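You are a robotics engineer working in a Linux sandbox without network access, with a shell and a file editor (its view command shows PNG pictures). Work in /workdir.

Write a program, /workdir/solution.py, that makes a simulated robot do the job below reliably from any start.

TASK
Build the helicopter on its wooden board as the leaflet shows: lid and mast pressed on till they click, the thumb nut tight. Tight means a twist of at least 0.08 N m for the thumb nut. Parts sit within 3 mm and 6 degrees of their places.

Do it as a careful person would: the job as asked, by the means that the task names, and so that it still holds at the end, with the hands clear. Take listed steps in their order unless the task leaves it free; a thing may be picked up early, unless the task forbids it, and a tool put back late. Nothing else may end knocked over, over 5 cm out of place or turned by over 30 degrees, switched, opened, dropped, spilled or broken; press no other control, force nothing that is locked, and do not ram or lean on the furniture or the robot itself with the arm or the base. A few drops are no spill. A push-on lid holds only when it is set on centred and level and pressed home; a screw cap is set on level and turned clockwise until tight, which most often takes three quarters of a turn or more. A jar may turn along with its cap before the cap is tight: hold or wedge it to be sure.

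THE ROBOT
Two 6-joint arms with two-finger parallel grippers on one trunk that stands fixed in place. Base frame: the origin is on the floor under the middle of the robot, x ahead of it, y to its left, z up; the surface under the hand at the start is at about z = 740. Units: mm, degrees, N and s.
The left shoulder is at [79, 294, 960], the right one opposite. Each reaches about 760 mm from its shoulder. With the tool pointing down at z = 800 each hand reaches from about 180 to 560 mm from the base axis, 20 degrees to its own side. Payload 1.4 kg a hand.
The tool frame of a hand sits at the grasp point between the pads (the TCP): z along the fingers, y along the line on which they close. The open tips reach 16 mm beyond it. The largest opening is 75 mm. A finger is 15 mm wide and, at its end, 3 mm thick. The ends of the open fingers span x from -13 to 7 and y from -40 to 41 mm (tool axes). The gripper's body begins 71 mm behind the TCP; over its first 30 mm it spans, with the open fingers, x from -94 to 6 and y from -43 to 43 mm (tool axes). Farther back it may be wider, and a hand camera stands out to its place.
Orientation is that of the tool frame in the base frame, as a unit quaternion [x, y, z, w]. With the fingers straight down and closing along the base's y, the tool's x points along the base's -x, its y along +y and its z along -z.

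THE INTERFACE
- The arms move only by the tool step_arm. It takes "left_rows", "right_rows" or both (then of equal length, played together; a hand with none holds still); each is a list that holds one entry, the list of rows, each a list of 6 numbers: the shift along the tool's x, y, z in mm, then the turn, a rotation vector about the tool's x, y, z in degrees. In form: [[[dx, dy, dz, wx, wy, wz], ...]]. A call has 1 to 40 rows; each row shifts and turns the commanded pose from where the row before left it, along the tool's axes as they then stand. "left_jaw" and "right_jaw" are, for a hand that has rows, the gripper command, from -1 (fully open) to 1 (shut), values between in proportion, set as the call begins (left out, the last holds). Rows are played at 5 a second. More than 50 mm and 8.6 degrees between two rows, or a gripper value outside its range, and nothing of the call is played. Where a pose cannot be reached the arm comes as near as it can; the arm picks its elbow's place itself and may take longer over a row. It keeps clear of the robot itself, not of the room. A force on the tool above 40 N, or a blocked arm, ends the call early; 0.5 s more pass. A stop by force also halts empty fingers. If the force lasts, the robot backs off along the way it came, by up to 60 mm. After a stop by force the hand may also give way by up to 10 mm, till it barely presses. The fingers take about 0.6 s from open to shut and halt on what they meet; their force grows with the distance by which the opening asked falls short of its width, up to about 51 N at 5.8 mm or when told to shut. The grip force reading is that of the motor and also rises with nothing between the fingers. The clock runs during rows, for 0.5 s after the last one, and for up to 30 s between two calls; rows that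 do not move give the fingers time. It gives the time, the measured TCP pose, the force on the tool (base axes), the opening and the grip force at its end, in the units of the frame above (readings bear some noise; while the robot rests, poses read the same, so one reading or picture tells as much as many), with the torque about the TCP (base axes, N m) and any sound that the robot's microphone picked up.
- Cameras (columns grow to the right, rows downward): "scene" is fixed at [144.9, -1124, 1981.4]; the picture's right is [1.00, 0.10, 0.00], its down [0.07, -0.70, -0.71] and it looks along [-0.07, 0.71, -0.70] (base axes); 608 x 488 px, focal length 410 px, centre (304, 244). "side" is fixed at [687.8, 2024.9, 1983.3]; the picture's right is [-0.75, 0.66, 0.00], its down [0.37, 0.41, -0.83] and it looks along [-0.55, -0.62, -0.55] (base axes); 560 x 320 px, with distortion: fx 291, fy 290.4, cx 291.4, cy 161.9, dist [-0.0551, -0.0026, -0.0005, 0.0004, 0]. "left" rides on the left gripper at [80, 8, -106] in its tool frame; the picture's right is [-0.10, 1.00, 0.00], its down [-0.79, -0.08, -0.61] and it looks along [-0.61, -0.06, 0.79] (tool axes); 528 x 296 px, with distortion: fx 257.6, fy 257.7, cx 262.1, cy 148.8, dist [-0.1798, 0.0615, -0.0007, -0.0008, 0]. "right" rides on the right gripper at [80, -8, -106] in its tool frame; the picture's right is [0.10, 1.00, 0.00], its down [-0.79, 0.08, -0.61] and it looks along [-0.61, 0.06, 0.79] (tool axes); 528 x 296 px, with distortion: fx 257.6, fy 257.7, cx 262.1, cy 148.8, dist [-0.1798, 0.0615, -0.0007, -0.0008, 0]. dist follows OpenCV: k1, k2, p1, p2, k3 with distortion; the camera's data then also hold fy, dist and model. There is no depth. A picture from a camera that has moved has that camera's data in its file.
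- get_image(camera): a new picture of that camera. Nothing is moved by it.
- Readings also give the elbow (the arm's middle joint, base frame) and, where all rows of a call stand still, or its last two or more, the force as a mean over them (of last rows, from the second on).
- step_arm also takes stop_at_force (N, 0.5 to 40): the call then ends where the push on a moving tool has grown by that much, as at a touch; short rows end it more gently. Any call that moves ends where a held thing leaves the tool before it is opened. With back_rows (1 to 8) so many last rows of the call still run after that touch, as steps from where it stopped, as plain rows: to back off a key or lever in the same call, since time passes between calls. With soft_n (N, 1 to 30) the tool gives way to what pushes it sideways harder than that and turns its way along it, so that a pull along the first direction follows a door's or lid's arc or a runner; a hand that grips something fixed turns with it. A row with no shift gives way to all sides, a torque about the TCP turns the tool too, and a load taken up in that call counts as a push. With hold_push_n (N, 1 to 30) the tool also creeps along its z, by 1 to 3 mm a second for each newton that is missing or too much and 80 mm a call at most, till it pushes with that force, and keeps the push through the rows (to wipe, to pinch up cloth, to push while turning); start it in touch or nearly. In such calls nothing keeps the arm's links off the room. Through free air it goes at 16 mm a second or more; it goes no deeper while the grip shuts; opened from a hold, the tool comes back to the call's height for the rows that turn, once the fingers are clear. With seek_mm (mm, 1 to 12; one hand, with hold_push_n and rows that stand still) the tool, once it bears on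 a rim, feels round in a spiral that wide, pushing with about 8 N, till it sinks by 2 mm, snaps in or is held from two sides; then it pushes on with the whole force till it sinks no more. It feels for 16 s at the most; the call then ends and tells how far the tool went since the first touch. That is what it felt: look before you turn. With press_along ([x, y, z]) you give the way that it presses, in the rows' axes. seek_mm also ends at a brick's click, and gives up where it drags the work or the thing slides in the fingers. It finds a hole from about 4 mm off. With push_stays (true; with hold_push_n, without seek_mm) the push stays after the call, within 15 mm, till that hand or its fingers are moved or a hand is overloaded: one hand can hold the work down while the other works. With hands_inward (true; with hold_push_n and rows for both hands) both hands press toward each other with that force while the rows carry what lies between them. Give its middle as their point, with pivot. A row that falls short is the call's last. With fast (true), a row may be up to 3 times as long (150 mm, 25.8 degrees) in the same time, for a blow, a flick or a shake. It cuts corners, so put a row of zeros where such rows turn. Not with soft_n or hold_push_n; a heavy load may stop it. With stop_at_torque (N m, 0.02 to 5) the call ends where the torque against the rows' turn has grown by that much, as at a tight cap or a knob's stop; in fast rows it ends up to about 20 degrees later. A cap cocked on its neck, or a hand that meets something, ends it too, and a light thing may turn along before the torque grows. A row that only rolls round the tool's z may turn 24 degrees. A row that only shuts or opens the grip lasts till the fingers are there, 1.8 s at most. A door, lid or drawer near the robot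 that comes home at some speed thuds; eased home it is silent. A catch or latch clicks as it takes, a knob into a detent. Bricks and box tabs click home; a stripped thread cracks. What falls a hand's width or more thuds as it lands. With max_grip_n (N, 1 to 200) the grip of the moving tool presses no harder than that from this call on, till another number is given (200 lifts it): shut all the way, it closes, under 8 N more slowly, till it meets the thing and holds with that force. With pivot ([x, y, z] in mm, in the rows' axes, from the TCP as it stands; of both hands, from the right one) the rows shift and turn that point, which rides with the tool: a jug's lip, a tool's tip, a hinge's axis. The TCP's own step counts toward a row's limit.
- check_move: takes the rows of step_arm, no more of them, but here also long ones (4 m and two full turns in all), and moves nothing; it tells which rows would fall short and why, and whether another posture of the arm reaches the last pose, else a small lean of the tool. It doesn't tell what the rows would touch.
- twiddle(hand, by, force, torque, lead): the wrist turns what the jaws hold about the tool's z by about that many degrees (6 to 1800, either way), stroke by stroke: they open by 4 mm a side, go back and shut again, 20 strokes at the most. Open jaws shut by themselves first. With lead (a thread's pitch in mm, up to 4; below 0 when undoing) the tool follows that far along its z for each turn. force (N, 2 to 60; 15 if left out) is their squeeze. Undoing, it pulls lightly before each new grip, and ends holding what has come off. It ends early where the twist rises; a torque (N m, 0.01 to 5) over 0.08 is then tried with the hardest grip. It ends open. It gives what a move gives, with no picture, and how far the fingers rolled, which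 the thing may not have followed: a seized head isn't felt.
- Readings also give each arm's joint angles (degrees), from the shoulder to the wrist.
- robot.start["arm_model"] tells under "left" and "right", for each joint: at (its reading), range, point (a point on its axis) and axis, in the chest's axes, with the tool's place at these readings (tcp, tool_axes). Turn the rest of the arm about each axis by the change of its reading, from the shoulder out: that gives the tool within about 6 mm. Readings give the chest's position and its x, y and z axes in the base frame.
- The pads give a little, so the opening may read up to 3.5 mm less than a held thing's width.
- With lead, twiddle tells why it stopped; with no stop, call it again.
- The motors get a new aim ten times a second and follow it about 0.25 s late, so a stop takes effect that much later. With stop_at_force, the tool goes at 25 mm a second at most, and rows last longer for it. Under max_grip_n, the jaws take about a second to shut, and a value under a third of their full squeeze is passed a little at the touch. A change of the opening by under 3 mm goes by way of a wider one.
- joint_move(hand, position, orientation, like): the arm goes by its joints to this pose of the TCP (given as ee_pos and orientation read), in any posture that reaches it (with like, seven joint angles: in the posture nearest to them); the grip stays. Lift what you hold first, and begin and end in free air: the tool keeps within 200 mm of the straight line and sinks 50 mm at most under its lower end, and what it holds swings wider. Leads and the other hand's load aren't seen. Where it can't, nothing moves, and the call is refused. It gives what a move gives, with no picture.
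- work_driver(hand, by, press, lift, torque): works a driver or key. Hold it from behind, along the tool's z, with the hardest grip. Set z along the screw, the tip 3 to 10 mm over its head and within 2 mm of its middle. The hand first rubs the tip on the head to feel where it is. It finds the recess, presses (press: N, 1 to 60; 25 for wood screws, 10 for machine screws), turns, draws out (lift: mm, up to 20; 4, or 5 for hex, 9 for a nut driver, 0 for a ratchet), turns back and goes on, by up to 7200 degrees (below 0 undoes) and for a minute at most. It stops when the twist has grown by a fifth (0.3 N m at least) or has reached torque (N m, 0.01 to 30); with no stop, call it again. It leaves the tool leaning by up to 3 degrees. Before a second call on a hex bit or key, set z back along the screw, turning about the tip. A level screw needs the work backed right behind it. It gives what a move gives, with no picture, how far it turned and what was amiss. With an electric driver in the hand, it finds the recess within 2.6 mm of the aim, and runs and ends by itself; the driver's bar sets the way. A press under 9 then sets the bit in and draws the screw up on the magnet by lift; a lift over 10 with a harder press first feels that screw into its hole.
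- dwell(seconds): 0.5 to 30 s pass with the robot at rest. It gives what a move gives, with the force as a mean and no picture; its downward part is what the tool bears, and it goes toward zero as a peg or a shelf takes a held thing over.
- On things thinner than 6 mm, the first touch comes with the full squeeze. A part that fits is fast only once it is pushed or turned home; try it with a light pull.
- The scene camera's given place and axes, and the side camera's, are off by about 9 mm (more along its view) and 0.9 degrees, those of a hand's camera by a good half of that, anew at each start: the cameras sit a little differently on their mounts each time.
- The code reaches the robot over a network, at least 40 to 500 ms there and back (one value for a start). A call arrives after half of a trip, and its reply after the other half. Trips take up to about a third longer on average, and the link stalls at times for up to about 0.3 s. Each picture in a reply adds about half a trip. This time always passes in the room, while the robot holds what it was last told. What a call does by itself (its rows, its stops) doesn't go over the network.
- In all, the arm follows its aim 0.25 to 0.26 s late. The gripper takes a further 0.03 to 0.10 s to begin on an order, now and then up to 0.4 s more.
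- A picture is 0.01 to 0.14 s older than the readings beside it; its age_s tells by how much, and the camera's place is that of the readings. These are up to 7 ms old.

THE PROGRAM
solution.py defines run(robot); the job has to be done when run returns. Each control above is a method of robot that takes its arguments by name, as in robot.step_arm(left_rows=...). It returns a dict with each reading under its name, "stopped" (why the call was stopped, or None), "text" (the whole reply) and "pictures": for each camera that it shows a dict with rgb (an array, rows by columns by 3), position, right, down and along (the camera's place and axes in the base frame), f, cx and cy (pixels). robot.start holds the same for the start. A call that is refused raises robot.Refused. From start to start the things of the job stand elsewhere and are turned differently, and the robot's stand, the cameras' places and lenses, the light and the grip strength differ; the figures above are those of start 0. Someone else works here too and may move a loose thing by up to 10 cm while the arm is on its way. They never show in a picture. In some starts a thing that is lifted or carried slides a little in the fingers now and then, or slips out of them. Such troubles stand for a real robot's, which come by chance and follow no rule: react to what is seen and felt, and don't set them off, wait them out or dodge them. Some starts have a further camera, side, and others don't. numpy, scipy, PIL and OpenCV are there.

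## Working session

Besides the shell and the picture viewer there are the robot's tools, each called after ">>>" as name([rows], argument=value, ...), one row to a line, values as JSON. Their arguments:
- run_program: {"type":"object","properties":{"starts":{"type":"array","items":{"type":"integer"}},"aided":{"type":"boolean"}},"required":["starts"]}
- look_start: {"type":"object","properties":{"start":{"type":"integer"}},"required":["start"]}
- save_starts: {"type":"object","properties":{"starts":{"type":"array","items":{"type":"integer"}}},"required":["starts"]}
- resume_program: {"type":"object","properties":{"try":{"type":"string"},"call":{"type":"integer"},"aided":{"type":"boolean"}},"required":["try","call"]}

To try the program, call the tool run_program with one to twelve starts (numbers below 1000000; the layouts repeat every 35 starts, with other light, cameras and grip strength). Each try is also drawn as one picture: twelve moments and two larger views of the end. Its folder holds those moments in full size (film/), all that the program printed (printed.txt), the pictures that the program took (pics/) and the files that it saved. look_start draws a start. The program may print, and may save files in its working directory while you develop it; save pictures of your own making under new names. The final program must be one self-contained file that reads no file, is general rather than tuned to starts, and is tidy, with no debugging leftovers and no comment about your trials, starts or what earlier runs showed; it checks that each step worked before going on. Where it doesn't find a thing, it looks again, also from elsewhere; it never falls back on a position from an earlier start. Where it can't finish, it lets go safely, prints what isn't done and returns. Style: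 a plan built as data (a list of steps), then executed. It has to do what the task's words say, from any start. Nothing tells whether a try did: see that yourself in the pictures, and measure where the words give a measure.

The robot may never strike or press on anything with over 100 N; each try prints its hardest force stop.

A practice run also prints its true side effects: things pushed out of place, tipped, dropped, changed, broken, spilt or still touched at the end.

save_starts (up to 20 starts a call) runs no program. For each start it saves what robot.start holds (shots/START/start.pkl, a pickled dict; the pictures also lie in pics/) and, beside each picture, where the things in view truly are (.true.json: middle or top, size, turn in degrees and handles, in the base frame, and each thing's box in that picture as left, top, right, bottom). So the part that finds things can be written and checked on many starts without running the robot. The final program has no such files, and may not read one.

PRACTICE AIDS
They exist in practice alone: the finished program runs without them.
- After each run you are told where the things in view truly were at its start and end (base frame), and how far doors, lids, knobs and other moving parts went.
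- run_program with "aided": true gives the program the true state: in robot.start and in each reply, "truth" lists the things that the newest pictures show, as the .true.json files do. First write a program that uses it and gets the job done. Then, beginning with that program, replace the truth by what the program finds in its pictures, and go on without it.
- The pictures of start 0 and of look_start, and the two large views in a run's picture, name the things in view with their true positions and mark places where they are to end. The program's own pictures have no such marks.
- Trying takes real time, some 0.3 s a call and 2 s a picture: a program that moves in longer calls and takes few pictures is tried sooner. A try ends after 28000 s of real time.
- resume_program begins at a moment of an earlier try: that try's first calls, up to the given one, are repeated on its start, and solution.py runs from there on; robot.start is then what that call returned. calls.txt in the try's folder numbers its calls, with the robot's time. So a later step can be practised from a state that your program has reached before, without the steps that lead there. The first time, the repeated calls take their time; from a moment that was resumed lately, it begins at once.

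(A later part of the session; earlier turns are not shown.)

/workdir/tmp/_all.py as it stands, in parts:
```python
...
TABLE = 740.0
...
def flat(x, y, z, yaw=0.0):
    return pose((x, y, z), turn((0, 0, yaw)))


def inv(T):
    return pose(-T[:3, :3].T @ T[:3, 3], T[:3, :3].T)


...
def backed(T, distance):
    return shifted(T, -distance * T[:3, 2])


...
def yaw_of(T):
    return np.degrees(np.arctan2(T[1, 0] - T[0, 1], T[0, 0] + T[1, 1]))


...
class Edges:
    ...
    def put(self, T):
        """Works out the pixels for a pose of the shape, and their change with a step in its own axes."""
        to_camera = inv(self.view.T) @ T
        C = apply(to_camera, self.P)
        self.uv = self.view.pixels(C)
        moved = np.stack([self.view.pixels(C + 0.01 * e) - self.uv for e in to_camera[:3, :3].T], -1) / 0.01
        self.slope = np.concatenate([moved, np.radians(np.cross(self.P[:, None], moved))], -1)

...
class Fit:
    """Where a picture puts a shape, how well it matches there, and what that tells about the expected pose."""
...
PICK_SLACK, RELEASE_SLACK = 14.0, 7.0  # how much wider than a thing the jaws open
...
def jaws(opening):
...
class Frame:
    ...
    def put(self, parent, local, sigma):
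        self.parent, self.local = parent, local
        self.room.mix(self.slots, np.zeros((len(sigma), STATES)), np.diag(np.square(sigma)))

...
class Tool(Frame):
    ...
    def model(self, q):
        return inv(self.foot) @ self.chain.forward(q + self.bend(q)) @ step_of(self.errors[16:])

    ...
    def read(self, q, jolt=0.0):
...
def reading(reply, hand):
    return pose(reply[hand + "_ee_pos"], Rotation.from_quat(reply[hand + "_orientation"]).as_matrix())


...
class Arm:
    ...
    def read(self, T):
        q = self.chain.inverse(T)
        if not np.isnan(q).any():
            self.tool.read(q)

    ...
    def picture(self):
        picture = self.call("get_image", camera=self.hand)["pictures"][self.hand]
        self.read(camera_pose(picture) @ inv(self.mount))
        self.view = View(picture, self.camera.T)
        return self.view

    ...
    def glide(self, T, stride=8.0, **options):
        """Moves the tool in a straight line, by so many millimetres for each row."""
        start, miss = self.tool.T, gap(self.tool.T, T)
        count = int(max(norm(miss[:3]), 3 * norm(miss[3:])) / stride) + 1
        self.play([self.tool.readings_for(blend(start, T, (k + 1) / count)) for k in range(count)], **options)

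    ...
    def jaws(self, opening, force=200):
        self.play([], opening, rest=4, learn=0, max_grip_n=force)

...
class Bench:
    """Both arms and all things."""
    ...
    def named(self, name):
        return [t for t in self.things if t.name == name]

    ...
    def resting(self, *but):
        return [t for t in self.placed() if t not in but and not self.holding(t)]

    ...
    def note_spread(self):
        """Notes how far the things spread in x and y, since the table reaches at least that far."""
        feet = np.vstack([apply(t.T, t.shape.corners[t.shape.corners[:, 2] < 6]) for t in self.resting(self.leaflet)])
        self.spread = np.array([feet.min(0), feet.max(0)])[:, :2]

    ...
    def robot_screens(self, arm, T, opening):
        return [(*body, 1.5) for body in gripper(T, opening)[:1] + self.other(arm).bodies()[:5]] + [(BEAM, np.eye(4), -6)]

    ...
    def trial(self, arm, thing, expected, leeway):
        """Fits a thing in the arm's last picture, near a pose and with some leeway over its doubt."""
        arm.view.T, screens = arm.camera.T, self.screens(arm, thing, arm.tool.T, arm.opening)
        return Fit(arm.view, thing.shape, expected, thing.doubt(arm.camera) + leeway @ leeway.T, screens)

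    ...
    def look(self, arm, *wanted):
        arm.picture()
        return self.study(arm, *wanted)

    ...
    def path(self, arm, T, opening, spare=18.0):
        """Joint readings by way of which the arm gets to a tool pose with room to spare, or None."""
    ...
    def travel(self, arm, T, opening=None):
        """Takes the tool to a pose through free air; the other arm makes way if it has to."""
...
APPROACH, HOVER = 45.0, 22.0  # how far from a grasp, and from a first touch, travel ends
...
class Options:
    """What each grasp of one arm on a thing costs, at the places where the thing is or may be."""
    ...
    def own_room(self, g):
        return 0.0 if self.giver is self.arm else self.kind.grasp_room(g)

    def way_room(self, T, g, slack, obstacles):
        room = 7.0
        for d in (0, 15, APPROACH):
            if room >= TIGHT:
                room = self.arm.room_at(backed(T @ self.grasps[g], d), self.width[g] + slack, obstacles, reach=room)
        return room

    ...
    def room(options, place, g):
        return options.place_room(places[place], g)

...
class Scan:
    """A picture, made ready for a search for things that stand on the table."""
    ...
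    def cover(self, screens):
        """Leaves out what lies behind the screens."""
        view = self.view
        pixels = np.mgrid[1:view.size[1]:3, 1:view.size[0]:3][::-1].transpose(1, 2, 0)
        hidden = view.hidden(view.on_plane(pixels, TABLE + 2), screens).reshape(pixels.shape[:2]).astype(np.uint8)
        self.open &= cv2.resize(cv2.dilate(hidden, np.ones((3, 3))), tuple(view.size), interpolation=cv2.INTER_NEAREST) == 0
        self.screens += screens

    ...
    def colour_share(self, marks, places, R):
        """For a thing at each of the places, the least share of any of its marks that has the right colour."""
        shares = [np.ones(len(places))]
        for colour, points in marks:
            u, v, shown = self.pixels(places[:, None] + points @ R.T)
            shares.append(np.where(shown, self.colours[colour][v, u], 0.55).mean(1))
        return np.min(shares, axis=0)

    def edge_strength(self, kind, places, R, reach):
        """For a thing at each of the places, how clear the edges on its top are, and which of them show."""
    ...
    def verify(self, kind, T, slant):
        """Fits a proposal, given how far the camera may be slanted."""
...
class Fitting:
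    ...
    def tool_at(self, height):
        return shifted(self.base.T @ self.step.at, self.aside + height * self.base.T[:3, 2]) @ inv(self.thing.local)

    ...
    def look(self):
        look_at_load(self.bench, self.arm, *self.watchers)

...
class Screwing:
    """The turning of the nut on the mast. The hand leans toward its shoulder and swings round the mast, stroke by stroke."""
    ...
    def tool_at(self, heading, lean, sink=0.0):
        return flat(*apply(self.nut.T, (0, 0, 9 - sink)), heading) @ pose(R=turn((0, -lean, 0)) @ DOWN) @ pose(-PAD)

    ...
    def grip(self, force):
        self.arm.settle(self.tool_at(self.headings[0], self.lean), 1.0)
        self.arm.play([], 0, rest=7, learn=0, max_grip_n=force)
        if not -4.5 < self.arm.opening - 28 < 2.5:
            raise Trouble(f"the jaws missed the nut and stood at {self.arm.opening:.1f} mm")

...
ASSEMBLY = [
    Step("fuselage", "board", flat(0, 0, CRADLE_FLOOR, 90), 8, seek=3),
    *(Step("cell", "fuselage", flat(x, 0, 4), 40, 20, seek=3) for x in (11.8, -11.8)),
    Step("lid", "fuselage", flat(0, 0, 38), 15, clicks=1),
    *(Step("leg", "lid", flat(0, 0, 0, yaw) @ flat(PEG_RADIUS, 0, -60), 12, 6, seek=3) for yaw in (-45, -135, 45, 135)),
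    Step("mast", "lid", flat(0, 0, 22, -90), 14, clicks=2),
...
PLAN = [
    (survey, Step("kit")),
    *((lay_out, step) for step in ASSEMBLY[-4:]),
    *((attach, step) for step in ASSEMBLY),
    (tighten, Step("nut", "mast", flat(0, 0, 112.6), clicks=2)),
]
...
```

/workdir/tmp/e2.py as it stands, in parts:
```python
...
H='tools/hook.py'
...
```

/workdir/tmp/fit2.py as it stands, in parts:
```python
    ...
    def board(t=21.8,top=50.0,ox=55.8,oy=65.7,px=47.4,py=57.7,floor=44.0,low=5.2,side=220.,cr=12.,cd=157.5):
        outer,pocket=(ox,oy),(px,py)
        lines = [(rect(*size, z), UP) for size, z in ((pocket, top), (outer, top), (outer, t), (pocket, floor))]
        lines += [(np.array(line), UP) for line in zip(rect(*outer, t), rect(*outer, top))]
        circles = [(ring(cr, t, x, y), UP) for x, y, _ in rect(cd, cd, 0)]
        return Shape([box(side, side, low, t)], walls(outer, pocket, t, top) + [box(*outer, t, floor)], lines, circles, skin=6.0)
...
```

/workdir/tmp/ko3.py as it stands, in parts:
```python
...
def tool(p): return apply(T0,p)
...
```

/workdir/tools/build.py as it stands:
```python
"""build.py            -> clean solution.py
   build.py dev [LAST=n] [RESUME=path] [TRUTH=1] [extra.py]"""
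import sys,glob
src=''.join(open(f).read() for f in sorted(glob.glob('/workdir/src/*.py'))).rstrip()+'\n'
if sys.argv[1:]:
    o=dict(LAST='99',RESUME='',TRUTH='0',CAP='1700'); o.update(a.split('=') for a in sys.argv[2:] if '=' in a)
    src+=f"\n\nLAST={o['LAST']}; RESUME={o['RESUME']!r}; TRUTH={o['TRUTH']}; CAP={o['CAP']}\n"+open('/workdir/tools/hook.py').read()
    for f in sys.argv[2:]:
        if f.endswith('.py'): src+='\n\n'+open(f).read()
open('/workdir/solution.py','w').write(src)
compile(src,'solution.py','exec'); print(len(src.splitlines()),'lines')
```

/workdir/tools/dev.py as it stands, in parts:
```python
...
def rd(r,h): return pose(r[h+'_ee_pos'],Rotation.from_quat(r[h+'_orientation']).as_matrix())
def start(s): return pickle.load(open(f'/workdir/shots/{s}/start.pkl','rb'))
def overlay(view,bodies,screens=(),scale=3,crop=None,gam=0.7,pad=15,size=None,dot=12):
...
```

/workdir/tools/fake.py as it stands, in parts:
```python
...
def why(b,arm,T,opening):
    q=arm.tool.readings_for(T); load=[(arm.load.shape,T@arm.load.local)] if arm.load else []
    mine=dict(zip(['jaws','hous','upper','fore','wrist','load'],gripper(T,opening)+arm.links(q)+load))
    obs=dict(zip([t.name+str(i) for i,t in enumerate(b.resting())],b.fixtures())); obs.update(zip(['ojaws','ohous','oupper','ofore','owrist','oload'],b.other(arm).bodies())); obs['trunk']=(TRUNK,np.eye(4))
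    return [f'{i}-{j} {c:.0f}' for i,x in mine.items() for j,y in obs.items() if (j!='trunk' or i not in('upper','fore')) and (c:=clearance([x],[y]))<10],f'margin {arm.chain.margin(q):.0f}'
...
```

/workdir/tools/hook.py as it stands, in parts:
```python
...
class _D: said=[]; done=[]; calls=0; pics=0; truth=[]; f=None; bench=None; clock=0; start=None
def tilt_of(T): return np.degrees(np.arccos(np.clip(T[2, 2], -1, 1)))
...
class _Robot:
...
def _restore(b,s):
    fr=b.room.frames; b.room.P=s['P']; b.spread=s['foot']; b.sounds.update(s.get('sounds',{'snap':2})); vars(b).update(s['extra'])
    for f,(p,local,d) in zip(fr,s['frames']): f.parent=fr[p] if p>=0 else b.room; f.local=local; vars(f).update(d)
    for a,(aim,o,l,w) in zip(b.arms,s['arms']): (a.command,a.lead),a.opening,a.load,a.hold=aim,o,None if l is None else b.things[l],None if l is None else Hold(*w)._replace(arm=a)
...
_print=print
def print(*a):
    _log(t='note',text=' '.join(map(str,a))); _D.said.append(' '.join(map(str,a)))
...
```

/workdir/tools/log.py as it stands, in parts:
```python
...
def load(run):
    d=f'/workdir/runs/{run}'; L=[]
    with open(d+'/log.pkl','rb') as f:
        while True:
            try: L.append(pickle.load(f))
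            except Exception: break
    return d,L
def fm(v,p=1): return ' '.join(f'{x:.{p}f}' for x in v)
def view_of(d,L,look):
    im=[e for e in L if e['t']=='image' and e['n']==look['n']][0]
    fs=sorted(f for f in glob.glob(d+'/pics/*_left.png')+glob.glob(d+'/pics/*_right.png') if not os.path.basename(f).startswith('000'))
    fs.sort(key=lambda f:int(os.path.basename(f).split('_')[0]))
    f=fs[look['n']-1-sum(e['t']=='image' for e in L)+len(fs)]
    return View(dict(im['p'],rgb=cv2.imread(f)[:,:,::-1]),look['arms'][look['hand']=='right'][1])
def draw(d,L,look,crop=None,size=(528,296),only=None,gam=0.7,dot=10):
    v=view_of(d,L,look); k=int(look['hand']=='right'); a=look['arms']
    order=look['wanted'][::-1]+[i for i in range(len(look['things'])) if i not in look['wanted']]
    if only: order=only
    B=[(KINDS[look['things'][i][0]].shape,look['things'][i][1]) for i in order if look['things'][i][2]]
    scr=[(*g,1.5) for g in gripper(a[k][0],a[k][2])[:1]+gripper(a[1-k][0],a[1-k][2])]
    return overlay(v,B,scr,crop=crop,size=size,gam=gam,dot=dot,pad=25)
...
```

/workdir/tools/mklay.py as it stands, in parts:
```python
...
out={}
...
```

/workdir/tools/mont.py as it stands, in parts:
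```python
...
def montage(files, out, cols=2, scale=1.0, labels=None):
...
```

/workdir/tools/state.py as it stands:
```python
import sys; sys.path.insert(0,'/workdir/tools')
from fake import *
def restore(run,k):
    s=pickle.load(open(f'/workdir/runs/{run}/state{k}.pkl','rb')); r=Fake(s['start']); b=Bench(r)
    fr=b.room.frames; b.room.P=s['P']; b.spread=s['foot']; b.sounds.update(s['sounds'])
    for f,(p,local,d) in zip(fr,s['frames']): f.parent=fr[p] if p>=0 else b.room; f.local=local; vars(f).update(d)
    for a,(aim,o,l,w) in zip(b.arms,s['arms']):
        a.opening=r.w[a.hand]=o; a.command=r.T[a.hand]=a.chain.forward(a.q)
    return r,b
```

View /workdir/tmp/m.png

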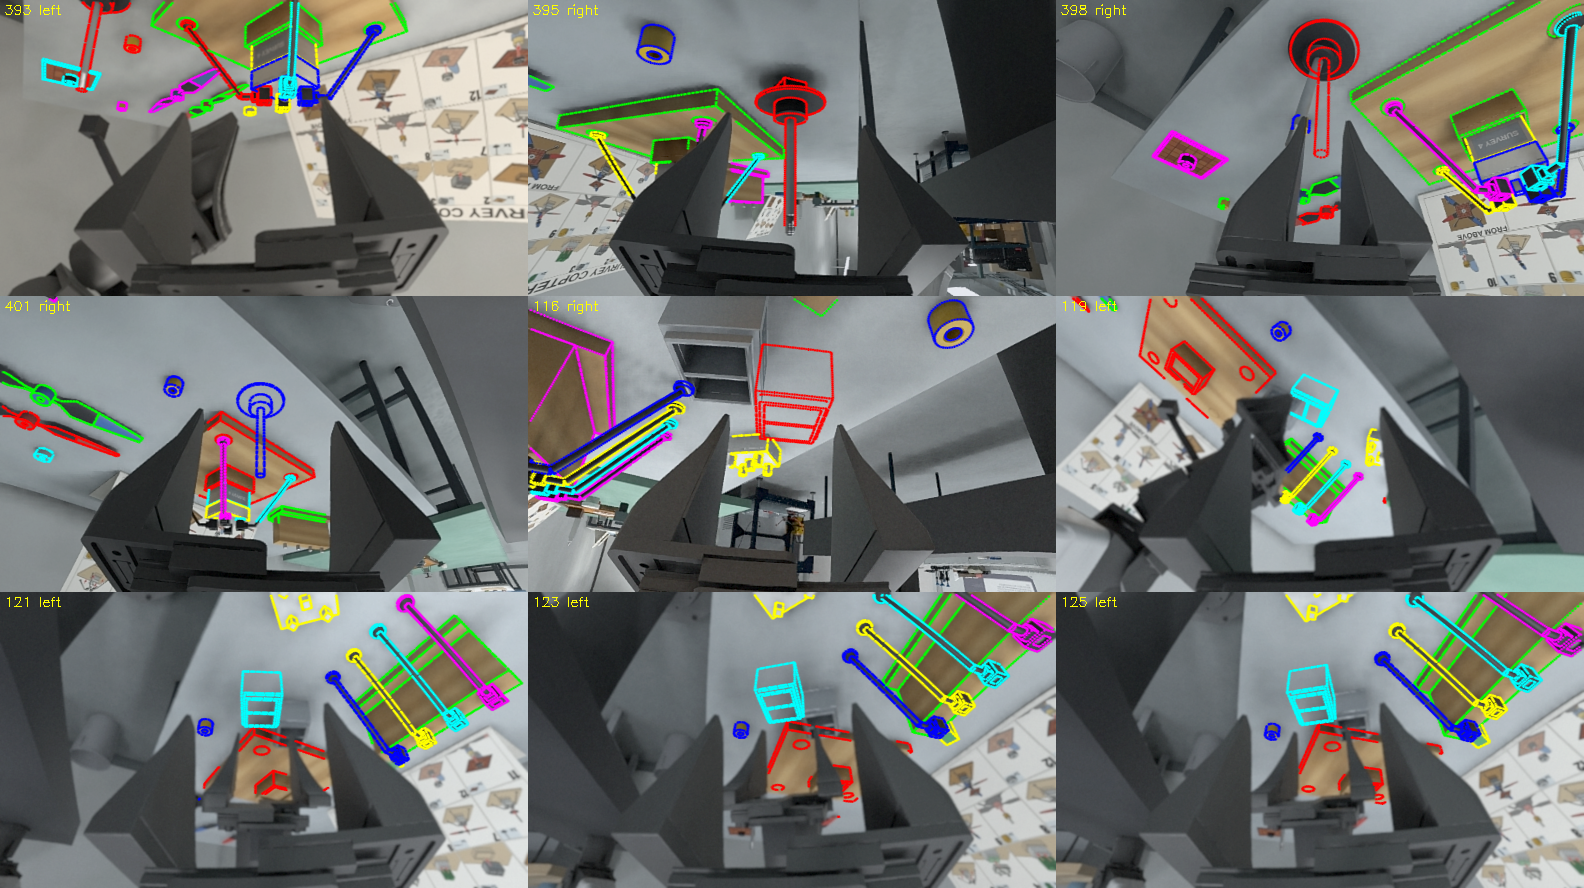

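```bash
cd /workdir && export OMP_NUM_THREADS=1 OPENBLAS_NUM_THREADS=1; python tools/log.py 021_start124 738 748 c | cut -c1-130; python tools/log.py 021_start124 846 860 cn | cut -c1-130; for s in 106 123 126 115 132; do python tools/log.py 021_start$s 0 2000 cn | grep -E "snap|pop|^[0-9]+ ## (3|8|13|14|15) " | awk '{ if ($2=="##") printf "[%s@%s] ",$3,$1; else printf "%s:%s:F%s ",$1,$NF,$16}'; echo; done; python tools/log.py 021_start132 146 153 cn | cut -c1-130; grep -h "would meet" runs/021_start119/calls.txt | head -2 | cut -c1-400
```

```text
738 r 16 p 363.4 -62.0 984.3 lag 6.9 -4.7 -4.6 1.1d F -1 -0 0 w 40.0  
740 r 2 p 364.6 -64.6 983.5 lag 7.6 -5.0 -3.8 0.8d F -1 0 1 w 40.0  
741 r 2 p 362.5 -65.5 981.0 lag 6.4 -6.2 -5.3 1.0d F 1 1 2 w 40.0  
742 r 2 p 363.1 -64.6 981.9 lag 6.5 -5.9 -4.9 1.1d F -3 -1 -0 w 40.0  
743 r 7 p 363.1 -63.9 982.2 lag 6.5 -5.2 -4.6 0.8d F -0 0 -0 w 26.7  
744 r 29 p 370.2 -63.1 981.7 lag 2.6 -5.5 -4.5 1.2d F -4 -2 -0 w 26.7  pop
745 r 3 p 371.6 -63.7 981.1 lag 4.0 -6.1 -5.1 0.8d F -2 -2 -0 w 39.7  
746 r 16 p 363.1 -63.9 982.4 lag 6.9 -6.3 -4.4 1.0d F -3 -1 -1 w 39.7  
748 r 2 p 363.7 -63.5 982.6 lag 6.5 -5.6 -4.5 0.4d F -3 -2 -2 w 39.7  
846 r 3 p 362.9 -62.0 976.4 lag -1.0 -0.2 -0.7 0.2d F 2 1 0 w 39.7  
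847 r 4 p 362.9 -64.2 978.0 lag -0.1 -0.3 0.3 0.6d F -3 -2 -2 w 39.7  
848 r 7 p 361.9 -63.8 977.7 lag -1.0 0.4 -0.3 0.3d F -1 0 0 w 27.0  
849 r 2 p 362.0 -64.4 976.7 lag 0.7 1.0 2.3 0.6d F 3 2 6 w 27.0  
850 r 2 p 361.9 -64.9 976.2 lag 2.2 1.9 4.1 1.3d F 1 1 8 w 27.0  
851 r 2 p 361.4 -64.8 975.3 lag 3.4 3.4 5.5 2.1d F -1 -0 9 w 27.0  
852 r 2 p 362.1 -64.4 974.4 lag 5.8 5.3 6.8 2.8d F 2 1 14 w 27.0  
853 r 2 p 361.8 -64.6 973.9 lag 7.2 6.5 8.4 3.1d F -1 -0 12 w 27.0  
854 r 2 p 362.0 -64.7 973.5 lag 8.4 7.3 10.1 3.7d F 1 1 18 w 27.0  
855 r 2 p 361.8 -65.3 972.8 lag 10.0 8.2 11.5 4.5d F -0 0 19 w 27.0  
856 r 2 p 360.1 -65.2 971.2 lag 9.9 9.7 11.9 4.9d F 1 1 21 w 27.0  
857 r 2 p 363.0 -63.3 976.5 lag -0.0 0.7 -0.2 0.3d F 0 -0 0 w 27.0  
858 r 4 p 362.9 -63.3 976.6 lag -0.1 0.7 -0.1 0.3d F 2 1 0 w 40.0  
859 r 9 p 364.5 -77.2 1017.6 lag 0.5 0.5 -1.5 0.1d F 2 2 0 w 40.0  
859 ## 15 nut ok t=1797 pics=277 cpu=291
860 r 22 p 284.8 -453.9 1004.1 lag 0.4 0.7 -2.9 0.9d F 2 -1 1 w 40.0  
860 ## Not done: the lid or the mast has not clicked home.
191:snap:F11 [3@196] 397:pop:F6 409:snap:F1 [8@412] [13@636] [14@670] [15@826] 
176:snap:F10 [3@181] 403:snap:F4 [8@410] [13@618] [14@655] 704:pop:F0 705:snap:F0 [15@811] 
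201:snap:F12 [3@206] 396:snap:F3 [8@403] [13@604] [14@638] 648:pop:F-0 649:snap:F-2 [15@804] 
202:snap:F11 [3@207] 411:snap:F7 [8@418] [13@631] 661:pop:F5 665:snap:F1 [14@668] [15@819] 
187:snap:F11 [3@192] 429:snap:F5 [8@436] [13@631] [14@663] 790:pop:F-0 791:snap:F-1 [15@794] 
146 l 16 p 278.1 232.8 798.7 lag -0.8 -0.7 -0.4 0.5d F 2 -2 -2 w 59.5  
148 l 5 p 287.1 234.4 772.5 lag -0.3 0.4 -0.2 0.3d F -1 0 1 w 59.5  
150 l 3 p 287.3 232.3 762.7 lag -2.8 -0.5 2.0 1.0d F 4 -1 12 w 59.5  
151 l 3 p 281.1 231.8 758.0 lag -12.1 -1.2 4.4 3.8d F 13 1 27 w 59.5  
151 ## Trouble: the left arm is held back by 13 mm.
151 ## plan lid left cost 1.7 drop 0 tilt 16 pad [ 0.  0. 12.] relay None cpu 0
152 l 24 p 295.0 245.0 799.3 lag 0.8 0.7 0.1 0.5d F -0 0 1 w 69.5  
```

```bash
cd /workdir && export OMP_NUM_THREADS=1 OPENBLAS_NUM_THREADS=1; cat > tmp/t119.py <<'E'
import sys; sys.path.insert(0,'/workdir/tools')
from state import *
r,b=restore('021_start119',8)
t=b.named('mast')[0]; print(t.T[:3,3], [a.tool.parent.T[:3,3] for a in b.arms], b.board.T[:3,3])
st=ASSEMBLY[8]; goal=b.named('lid')[0].T@st.at
for arm in b.arms:
    o=Options(b,arm,t,st,goal); g=np.argsort(o.taking)[:3000]; g=g[np.isfinite(o.taking[g])]
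    rooms=np.array([o.way_room(t.T,k,PICK_SLACK,o.fixtures) for k in g[:600]]); own=np.array([o.own_room(k) for k in g[:600]])
    print(arm.hand,len(g),np.sort(rooms[own==0])[::-1][:5])
    for k in g[:600][np.argsort(-rooms-100*(own==0))[:3]]:
        T=t.T@o.grasps[k]; print('  ',round(180-tilt_of(T)),T[:3,2],T[:3,0],[why(b,arm,backed(T,d),22) for d in (0,45)])
import log
d,L=log.load('021_start119')
for e in L:
    if e['t']=='note' and 'would meet' in e['text']: print(e['call'],e['text'][:260])
for e in L:
    if e['t']=='call' and e['call'] in (96,97,237): r=e['r']; print(e['call'],r['left_ee_pos'],reading(r,'left')[:3,:3].T.round(2).tolist(),r['left_gripper_width'])
E
python tmp/t119.py 2>&1 | cut -c1-330
```

```text
[ 168.61 -186.04  740.28] [array([ 50.89, 303.34, 920.89]), array([  62.95, -301.33,  917.91])] [355.34 -70.38 739.38]
left 299 [-1. -1. -1. -1. -1.]
   32 [ 0.01 -0.53 -0.85] [-0.02  0.85 -0.53] [(['jaws-mast5 7', 'jaws-ohous -1', 'jaws-trunk -1', 'hous-ohous -1', 'hous-owrist 5', 'hous-trunk 2', 'wrist-ohous -1', 'wrist-ofore -1', 'wrist-owrist -1'], 'margin 25'), (['jaws-mast5 10', 'jaws-trunk -1', 'hous-ohous -1', 'hous-ofore 6', 'hous-owrist -1', 'wrist-ohous 1', 'wrist-
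   28 [ 0.01 -0.47 -0.88] [-0.02  0.88 -0.47] [(['jaws-mast5 7', 'jaws-ohous -1', 'jaws-trunk -1', 'hous-ohous -1', 'hous-owrist 5', 'hous-trunk 10', 'fore-owrist 8', 'wrist-ohous -1', 'wrist-ofore -1', 'wrist-owrist -1'], 'margin 25'), (['jaws-mast5 8', 'jaws-ohous 8', 'jaws-trunk -1', 'hous-ohous 1', 'hous-ofore -1', 'hous-owr
   24 [ 0.01 -0.41 -0.91] [-0.02  0.91 -0.41] [(['jaws-mast5 7', 'jaws-ohous -1', 'jaws-trunk -1', 'hous-ohous -1', 'hous-owrist -1', 'fore-ofore -1', 'fore-owrist -1', 'wrist-ohous -1', 'wrist-ofore -1', 'wrist-owrist -1'], 'margin 24'), (['jaws-mast5 7', 'jaws-ohous 4', 'jaws-trunk -1', 'hous-ohous 4', 'hous-ofore -1', 'hous-o
right 518 [-1. -1. -1. -1. -1.]
   60 [-0.76  0.42 -0.5 ] [-0.44  0.24  0.87] [(['jaws-mast5 7', 'jaws-trunk -1'], 'margin 24'), ([], 'margin 13')]
   16 [ 0.16  0.22 -0.96] [-0.55 -0.79 -0.27] [(['jaws-mast5 7', 'jaws-trunk -1', 'hous-trunk -1'], 'margin 17'), (['jaws-mast5 7', 'jaws-trunk -1', 'hous-trunk -1'], 'margin 17')]
   16 [ 0.2   0.19 -0.96] [-0.7  -0.66 -0.27] [(['jaws-mast5 7', 'jaws-trunk -1', 'hous-trunk -1'], 'margin 17'), (['jaws-mast5 7', 'jaws-trunk -1', 'hous-trunk -1'], 'margin 17')]
97 Trouble: the left arm was stopped: row 6 (row 6: the arm would meet the robot's body; short by 4.0 mm and 0.0 degrees).
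237 Trouble: the left arm was stopped: row 19 (row 19: the arm would meet the other arm; short by 26.0 mm and 4.0 degrees).
96 [185.6, 220.4, 789.5] [[-0.72, 0.42, 0.55], [0.51, 0.86, 0.0], [-0.48, 0.28, -0.83]] 31.5
97 [186.9, 219.6, 803.5] [[-0.72, 0.42, 0.54], [0.51, 0.86, -0.0], [-0.47, 0.27, -0.84]] 31.5
237 [392.3, 103.7, 1073.1] [[-0.78, 0.1, -0.61], [0.14, 0.99, -0.01], [0.6, -0.1, -0.79]] 28.3
```

```bash
cd /workdir && export OMP_NUM_THREADS=1 OPENBLAS_NUM_THREADS=1; grep -nE "^ *(74[3-8])" runs/021_start124/calls.txt | cut -c1-200; python - <<'E'
import sys; sys.path.insert(0,'/workdir/tools')
from log import *
d,L=load('021_start124')
for e in L:
    if e['t']=='call' and e['r'].get('heard'): print(e['call'],e['r']['heard'],[l for l in e['r']['text'].splitlines() if 'heard' in l or 'sound' in l])
print([ (e['call'],round(e['h'],1)) for e in L if e['t']=='nut'], [(e['lean'],e['span']) for e in L if e['t']=='nut'][:1])
for e in L:
    if e['t']=='call' and e['call']>700 and len(e['k'].get('right_rows',[[]])[0])>20 and 'stop_at_torque' in e['k']: print(e['call'],fm(e['r']['right_ee_pos']),fm(e['r']['right_ft_force'],0),(e['r']['stopped'] or '')[:18],end=' | ')
E
python tools/log.py 021_start106 385 412 cm | cut -c1-100; python tools/log.py 021_start115 655 668 cm | cut -c1-100
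```

```text
743:743 1493.8 s step_arm
744:744 1501.6 s step_arm
745:745 1503.0 s step_arm
746:746 1507.0 s step_arm
747:747 1507.2 s get_image
748:748 1508.9 s step_arm
257 snap ['heard: snap']
465 snap ['heard: snap']
744 pop ['heard: pop']
[(704, np.float64(8.1)), (706, np.float64(8.4)), (714, np.float64(7.3)), (720, np.float64(7.2)), (725, np.float64(7.2)), (731, np.float64(6.4)), (739, np.float64(5.9)), (747, np.float64(6.0)), (753, np.float64(5.8)), (761, np.float64(5.3)), (767, np.float64(4.8)), (773, np.float64(4.7)), (779, np.float64(4.5)), (785, np.float64(3.9)), (791, np.float64(3.8)), (797, np.float64(3.5)), (803, np.float64(3.2)), (811, np.float64(2.9)), (817, np.float64(2.4)), (824, np.float64(2.1)), (830, np.float64(1.7)), (836, np.float64(1.4)), (842, np.float64(1.5))] [(18, np.int64(112))]
711 368.3 -62.7 983.7 -3 -2 -0  | 717 371.2 -62.9 982.8 -3 -2 1  | 722 370.2 -63.8 982.2 -3 -2 -1  | 728 370.0 -63.4 981.8 -3 -3 -1  | 736 370.4 -62.2 981.7 -3 -2 1  | 744 370.2 -63.1 981.7 -4 -2 -0  | 750 371.1 -63.2 981.5 -3 -3 -0  | 758 371.5 -62.4 982.2 -3 -1 -0  | 764 370.4 -62.1 980.7 -2 -2 0  | 770 369.6 -62.2 981.4 -3 -2 -0  | 776 371.5 -62.4 980.2 -3 -2 1  | 782 371.2 -62.3 979.9 -4 -3 -0  | 788 372.0 -63.4 979.8 -1 0 1  | 794 373.0 -61.9 978.6 1 2 2  | 800 371.7 -62.1 978.3 -2 -1 2  | 808 369.9 -62.5 978.2 -3 -3 0  | 814 371.9 -62.2 978.2 -1 -1 2  | 821 371.9 -61.7 978.1 -2 -1 -0  | 827 371.4 -63.4 978.0 -3 -3 1  | 833 369.5 -59.3 978.2 -1 -0 -0 stopped in row 19  | 839 363.5 -62.9 975.9 -2 -2 -0 stopped in row 4 ( | 845 363.9 -61.8 977.1 -1 -2 1 stopped in row 6 ( | 385 r 3 p 412.3 -77.5 946.3 lag -0.2 -2.3 0.7 0.9d F 2 2 0 w 6.5  
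388 r 2 p 412.5 -77.1 942.4 lag -0.6 -1.5 -0.2 0.9d F 3 3 -0 w 6.5  
391 r 2 p 413.6 -77.5 942.0 lag -0.1 -1.4 1.1 1.0d F 1 1 0 w 6.5  
      miss -0.4 0.1 16.8 0.1 -0.0 -0.1
392 r 2 p 413.5 -77.9 938.3 lag 0.1 -1.8 -0.1 0.6d F 2 2 -0 w 6.5  
      miss -0.2 0.1 13.2 -0.4 -0.2 -0.1
393 r 2 p 413.1 -77.6 937.0 lag -0.2 -1.7 0.6 0.6d F 4 2 2 w 6.5  
      miss 0.2 -0.2 11.9 -0.4 -0.2 -0.1
394 r 2 p 413.0 -77.9 936.2 lag -0.3 -2.1 1.8 0.4d F 3 2 4 w 6.5  
      miss -0.0 -0.1 11.2 -0.6 0.0 -0.0
395 r 2 p 413.2 -78.0 933.9 lag -0.1 -2.3 1.4 0.6d F 1 1 0 w 6.5  
      miss -0.4 0.2 8.9 -0.5 0.2 -0.0
396 r 2 p 413.4 -77.9 932.0 lag 0.1 -2.2 1.5 0.5d F 0 0 1 w 6.5  
      miss -0.5 0.1 6.9 -0.5 0.1 0.1
397 r 4 p 412.9 -78.0 926.2 lag -0.4 -2.4 3.7 0.5d F 2 1 6 w 6.5  snap, pop
      miss 0.0 0.3 1.1 -0.5 0.1 0.1
      miss 0.1 0.0 1.3 -0.4 0.2 0.2
400 r 2 p 413.1 -78.1 925.9 lag 2.4 -0.5 4.3 1.0d F -3 -2 4 w 6.5  
      miss -0.6 -0.1 1.5 -0.4 0.2 0.2
401 r 2 p 413.3 -78.8 925.2 lag 5.0 0.2 5.9 1.7d F -1 -0 9 w 6.5  
      miss -0.6 0.7 0.7 -0.4 0.0 0.0
402 r 2 p 412.4 -78.0 925.0 lag 6.5 2.2 8.6 2.5d F -1 -2 12 w 6.5  
      miss 0.2 0.0 0.5 -0.4 0.1 0.3
403 r 2 p 411.9 -77.8 924.5 lag 8.5 3.7 10.5 3.3d F 1 0 17 w 6.5  
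      miss 0.9 -0.1 -0.0 -0.4 -0.1 0.3
404 r 2 p 412.3 -78.3 923.8 lag 11.1 4.5 12.1 3.9d F 0 -0 20 w 6.5  
      miss 0.6 0.5 -0.8 -0.3 -0.2 0.1
405 r 2 p 411.7 -77.8 923.4 lag 12.8 6.2 14.0 4.6d F -1 0 23 w 6.5  
      miss 1.3 0.3 -1.2 -0.2 -0.2 0.4
406 r 2 p 411.0 -79.0 921.8 lag 14.3 6.1 14.6 4.7d F 1 1 23 w 6.5  
      miss 2.9 2.1 -3.1 0.2 -0.8 0.2
407 r 2 p 410.3 -78.8 920.2 lag 14.7 6.7 15.2 5.1d F -1 -1 24 w 6.5  
      miss 3.6 1.9 -4.7 0.2 -0.8 0.3
408 r 2 p 412.7 -77.0 926.3 lag -0.2 -1.2 2.4 0.5d F -1 -1 3 w 6.5  
409 r 4 p 412.4 -77.3 926.1 lag -0.5 -1.5 2.2 0.5d F 1 1 1 w 14.7  snap
410 r 9 p 404.1 -85.8 968.0 lag 1.8 -1.5 -0.2 0.5d F 0 1 -1 w 14.7  
      miss -0.0 -0.0 1.4 -0.1 -0.4 -0.0
655 r 3 p 362.7 -173.1 986.3 lag -0.6 -3.7 -2.4 0.8d F 2 0 0 w 26.4  
      miss 0.1 1.1 5.8 0.1 -0.0 0.0
656 r 2 p 363.7 -172.4 993.6 lag 0.3 -3.5 -2.2 0.5d F 1 0 2 w 26.4  
657 r 3 p 362.8 -172.0 990.0 lag -0.6 -3.2 -1.7 0.6d F 2 2 1 w 26.4  
658 r 3 p 363.1 -171.2 987.0 lag -0.3 -2.4 -1.6 0.5d F 2 0 1 w 26.4  
      miss -0.4 -0.8 6.6 -0.1 0.3 0.0
659 r 2 p 363.0 -171.5 983.9 lag -0.3 -2.2 -2.3 0.4d F 3 0 1 w 26.4  
      miss -0.3 -0.4 3.5 -0.1 0.3 0.0
660 r 2 p 361.7 -172.0 981.5 lag -1.6 -2.7 -2.7 0.6d F 1 0 1 w 26.4  
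      miss 1.1 0.1 1.1 -0.0 -0.1 0.0
661 r 2 p 361.8 -172.4 981.1 lag -1.5 -3.2 -1.1 0.5d F 2 1 5 w 26.4  pop
      miss 1.0 0.5 0.7 -0.0 0.0 0.0
662 r 2 p 362.0 -171.8 980.2 lag -1.3 -2.6 -0.0 0.4d F -3 -1 7 w 26.4  
      miss 0.7 -0.1 -0.2 -0.1 0.3 0.0
      miss 0.3 0.3 -0.1 -0.0 0.2 0.0
665 r 4 p 361.8 -172.2 980.2 lag -1.5 -3.0 -0.0 0.4d F 0 0 1 w 35.3  snap
666 r 9 p 350.5 -175.7 1021.3 lag 0.7 -1.0 -3.6 0.6d F -0 -1 -2 w 35.3  
      miss 0.1 0.1 0.3 0.2 -0.2 0.0
```

```bash
cd /workdir && export OMP_NUM_THREADS=1 OPENBLAS_NUM_THREADS=1; python - <<'E'
import sys; sys.path.insert(0,'/workdir/tools')
from log import *
for run,a,b in (('021_start109',114,245),('021_start115',115,128),('021_start129',138,177)):
    d,L=load(run); print(run,[(e['call'],e['name'][:4],*e['T'][:2,3].astype(int).tolist(),int(yaw_of(e['T'])),round(float(e['match']),2)) for e in L if e['t']=='accept' and a<e['call']<b])
ims=[];lab=[]
for run,calls in (('021_start109',(131,141,183,185,240,242)),('021_start115',(118,121,123)),('021_start129',(141,143,145)),('021_start114',(341,343,345))):
    d,L=load(run); looks=[e for e in L if e['t']=='look']
    for c in calls:
        e=min(looks,key=lambda e:abs(e['call']-c)); ims.append(draw(d,L,e,dot=6)); lab.append(f"{run[-3:]} {e['call']} {e['hand']}")
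montage(ims,'/workdir/tmp/m.png',3,1,lab)
E
```

```text
021_start109 [(183, 'fuse', 252, 227, 90, 0.49)]
021_start115 []
021_start129 [(145, 'cell', 357, 269, 77, 0.65), (166, 'cell', 363, 257, 77, 0.54)]
```

View /workdir/tmp/m.png

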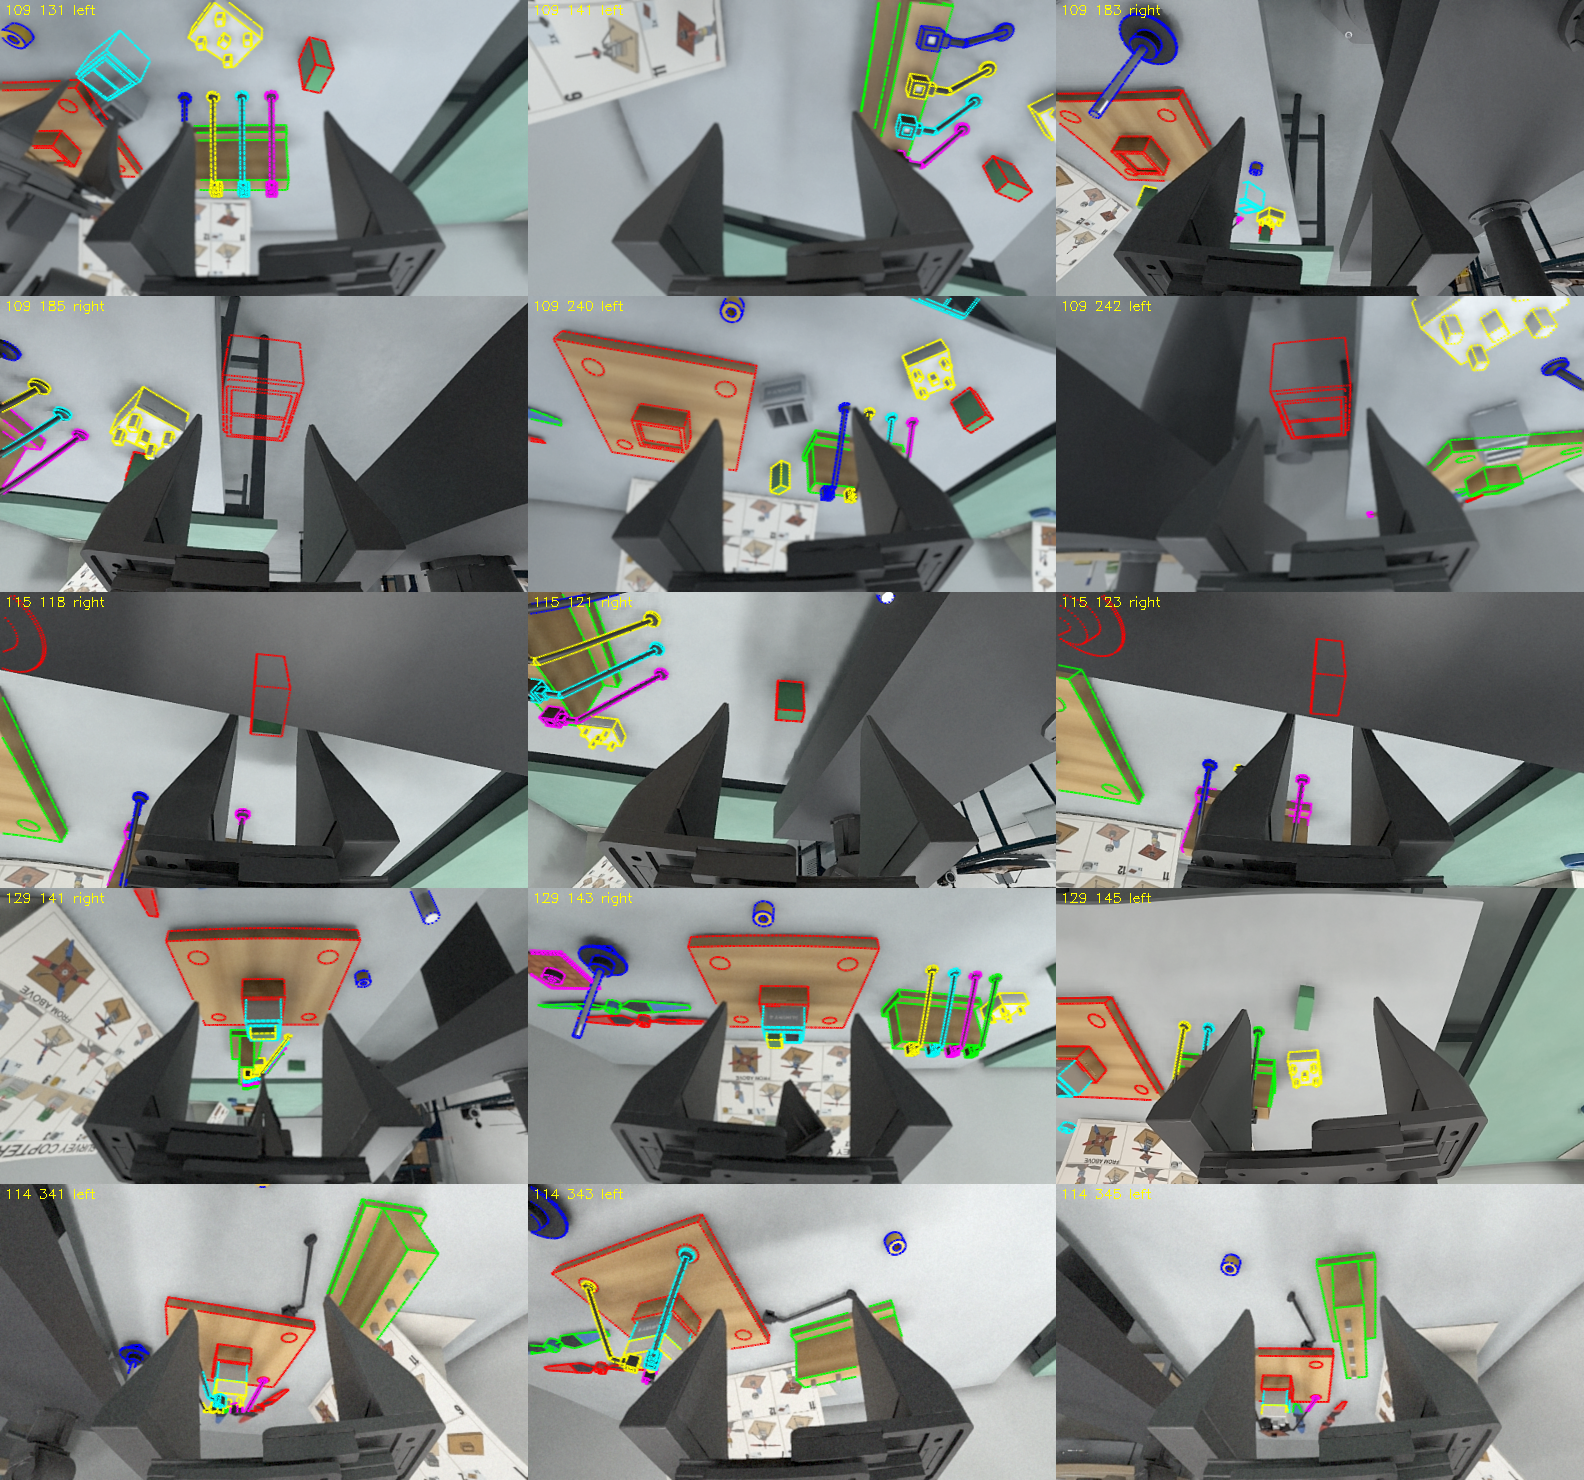

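```bash
cd /workdir && export OMP_NUM_THREADS=1 OPENBLAS_NUM_THREADS=1; cat > tools/moment.py <<'E'
"""A bench as it stood at a logged look."""
import sys; sys.path.insert(0,'/workdir/tools')
from log import *
class Dummy:
    class Refused(Exception): pass
def moment(run,call,cache={}):
    if run not in cache: cache[run]=load(run)
    d,L=cache[run]; e=min((e for e in L if e['t']=='look'),key=lambda e:abs(e['call']-call))
    r=Dummy(); r.start=pickle.load(open(d+'/start.pkl','rb'))['start']; b=Bench(r)
    for t,(n,T,placed,built) in zip(b.things,e['things']):
        t.put(b.room,T,(.5,.5,.2,.1,.1,.5)); t.known,t.built,t.match=placed,built,0.7*placed
    for a,(T,C,w,q,err) in zip(b.arms,e['arms']):
        a.tool.errors=err.copy(); a.tool.q=q; a.tool.local=a.tool.model(q); a.tool.parent.put(b.room,T@inv(a.tool.local),np.zeros(6)+.05)
        a.camera.put(a.tool,inv(T)@C,(.5,.5,.5,.1,.1,.1)); a.opening=w
        b.room.P[a.tool.slots]=0; b.room.P[:,a.tool.slots]=0
    arm=b.arms[e['hand']=='right']; arm.view=view_of(d,L,e); b.note_spread()
    return b,arm,e
E
python - <<'E'
import sys; sys.path.insert(0,'/workdir/tools')
from moment import *
d,L=load('021_start109')
for c in [e['call'] for e in L if e['t']=='look' and e['call']>114]:
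    b,arm,e=moment('021_start109',c); t=b.named('fuselage')[0]; t.match=0
    T=flat(437-3,136+2,TABLE,-61); scan=Scan(arm.view,b.robot_screens(arm,arm.tool.T,arm.opening)); scan.cover([(x.shape,x.T,1.) for x in b.resting(t,b.leaflet)])
    K=t.kind; _,f=scan.verify(K,T,0.3); g=Fit(arm.view,K.shape,T,np.diag([3,3,1,.5,.5,3.])**2,scan.screens); p=g.T[None,:3,3]; R=g.T[:3,:3]
    show=scan.edge_strength(K,p,R,0)[1].mean()
    if show>0.5: print(c,f'{f.match:.2f} {g.match:.2f} show {show:.2f}',[round(float(scan.colour_share([m],p,R)[0]),2) for m in K.marks],g.T[:2,3].round(),end=' | ')
for run,c in (('021_start129',138),('021_start114',338)):
    print([(e['r']['left_gripper_width'],e['r']['left_grasp_force'],e['r']['left_ee_pos'],e['r']['stopped']) for e in load(run)[1] if e['t']=='call' and e['call']==c])
E
```

```text
116 0.00 0.55 show 0.92 [1.0, 0.58] [434. 142.] | 135 0.59 0.57 show 0.65 [0.88, 0.83] [432. 138.] | 139 0.58 0.57 show 0.58 [0.72, 0.83] [433. 138.] | 165 0.49 0.45 show 0.83 [1.0, 0.76] [434. 140.] | 169 0.47 0.42 show 1.00 [1.0, 0.64] [434. 141.] | 171 0.43 0.43 show 0.56 [0.89, 0.89] [433. 141.] | 179 0.57 0.57 show 0.98 [0.88, 0.76] [433. 140.] | 181 0.48 0.48 show 0.71 [1.0, 0.94] [434. 140.] | 192 0.39 0.36 show 1.00 [1.0, 0.89] [432. 140.] | 194 0.41 0.39 show 0.69 [1.0, 0.82] [433. 140.] | 202 0.42 0.37 show 0.90 [1.0, 0.83] [432. 139.] | 212 0.56 0.55 show 1.00 [0.75, 0.76] [434. 141.] | 216 0.44 0.43 show 0.56 [0.78, 0.65] [434. 139.] | 240 0.39 0.38 show 1.00 [1.0, 0.64] [434. 140.] | [(0.0, 36.0, [358.2, 289.5, 888.8], 'stopped in row 7 (left hand): the held thing left the tool; the commanded pose is now the measured one')]
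[(0.0, 34.3, [350.2, 14.9, 986.2], 'stopped in row 23 (left hand): the held thing left the tool; the commanded pose is now the measured one')]
```

```bash
cd /workdir && export OMP_NUM_THREADS=1 OPENBLAS_NUM_THREADS=1; python - <<'E'
import sys; sys.path.insert(0,'/workdir/tools')
from log import *
for d in sorted(glob.glob('/workdir/runs/018*')+glob.glob('/workdir/runs/02[01]*')):
    r=os.path.basename(d); _,L=load(r); H=[e['h'] for e in L if e['t']=='nut']
    S=[(e['call'],e['r']['heard']) for e in L if e['t']=='call' and e['r'].get('heard')]
    if H: print(r[4:],f'h {H[0]:.1f}>{H[-1]:.1f} n{len(H)}',*[f"{c}{h.replace(' ','')}" for c,h in S],end=' | ')
E
cat > tmp/x124.py <<'E'
def run(robot):
    _D.f=open('log.pkl','wb'); s=pickle.load(open('/workdir/runs/021_start124/state15.pkl','rb')); _D.calls0=_D.calls=860; _D.start=s['start']
    r=_Robot(robot,s['start']); b=_D.bench=Bench(r); _restore(b,s)
    for a in b.arms:
        a.command=reading(robot.start,a.hand); a.read(a.command); a.lead=np.zeros(6); a.in_step=False; a.opening=robot.start[a.hand+'_gripper_width']
    nut=b.named('nut')[0]; nut.put(b.named('mast')[0],PLAN[-1][1].at,(.5,.5,1,.3,.3,0))
    sc=Screwing(b,PLAN[-1][1]); arm=sc.arm; T=lambda sink: sc.tool_at(sc.headings[0],sc.lean,sink)
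    b.travel(arm,backed(T(0),APPROACH),40); sc.look(); arm.glide(backed(T(0),8)); sc.look(); sc.grip(40)
    def say(n):
        arm.picture(); out=[]
        for name in ('mast','lid','fuselage','board'):
            t=b.named(name)[0]; f=b.trial(arm,t,t.T,np.diag([1,1,4,1,1,1.])); out.append(f"{name} {(f.T-t.T)[2,3]:.1f} m{f.match:.2f} n{f.seen}")
        _print(n,dict(b.sounds),arm.force.round(),round(arm.tool.T[2,3]-T(0)[2,3],1),*out)
    say('grip')
    for h in (3,6,9): arm.glide(T(-h),2,learn=0); say(f'up{h}')
    for h in (3,0,-2): arm.glide(T(-h),2,learn=0); say(f'down{h}')
    arm.jaws(40); say('open'); arm.glide(backed(arm.tool.T,45),6); say('back')
E
python tools/build.py dev tmp/x124.py
```

```text
start35 h 7.8>0.7 n23 185snap 506snap | start37 h 7.6>-0.4 n25 186snap 455snap 698pop 702snap | start44 h 7.5>0.8 n23 205snap 523snap 851pop 852snap | start64 h 7.1>-0.2 n23 191snap 464snap 874pop 875snap | start103 h 7.7>0.3 n23 201snap 417snap 749pop 750snap | start73 h 7.4>0.1 n23 178snap 425snap,pop 437snap | start77 h 7.4>0.5 n23 182snap 399snap 639pop 642snap | start88 h 7.4>0.9 n23 188snap 435snap | start91 h 7.2>0.2 n23 177snap 399snap 659pop 662snap | start106 h 8.1>0.7 n23 191snap 397snap,pop 409snap | start115 h 7.4>0.2 n23 202snap 411snap 661pop 665snap | start117 h 7.5>0.0 n23 253snap 462snap | start123 h 8.0>0.7 n23 176snap 403snap 704pop 705snap | start124 h 8.1>1.5 n23 257snap 465snap 744pop | start126 h 7.5>0.5 n23 201snap 396snap 648pop 649snap | start132 h 7.9>-0.0 n23 187snap 429snap 790pop 791snap | 2415 lines
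```

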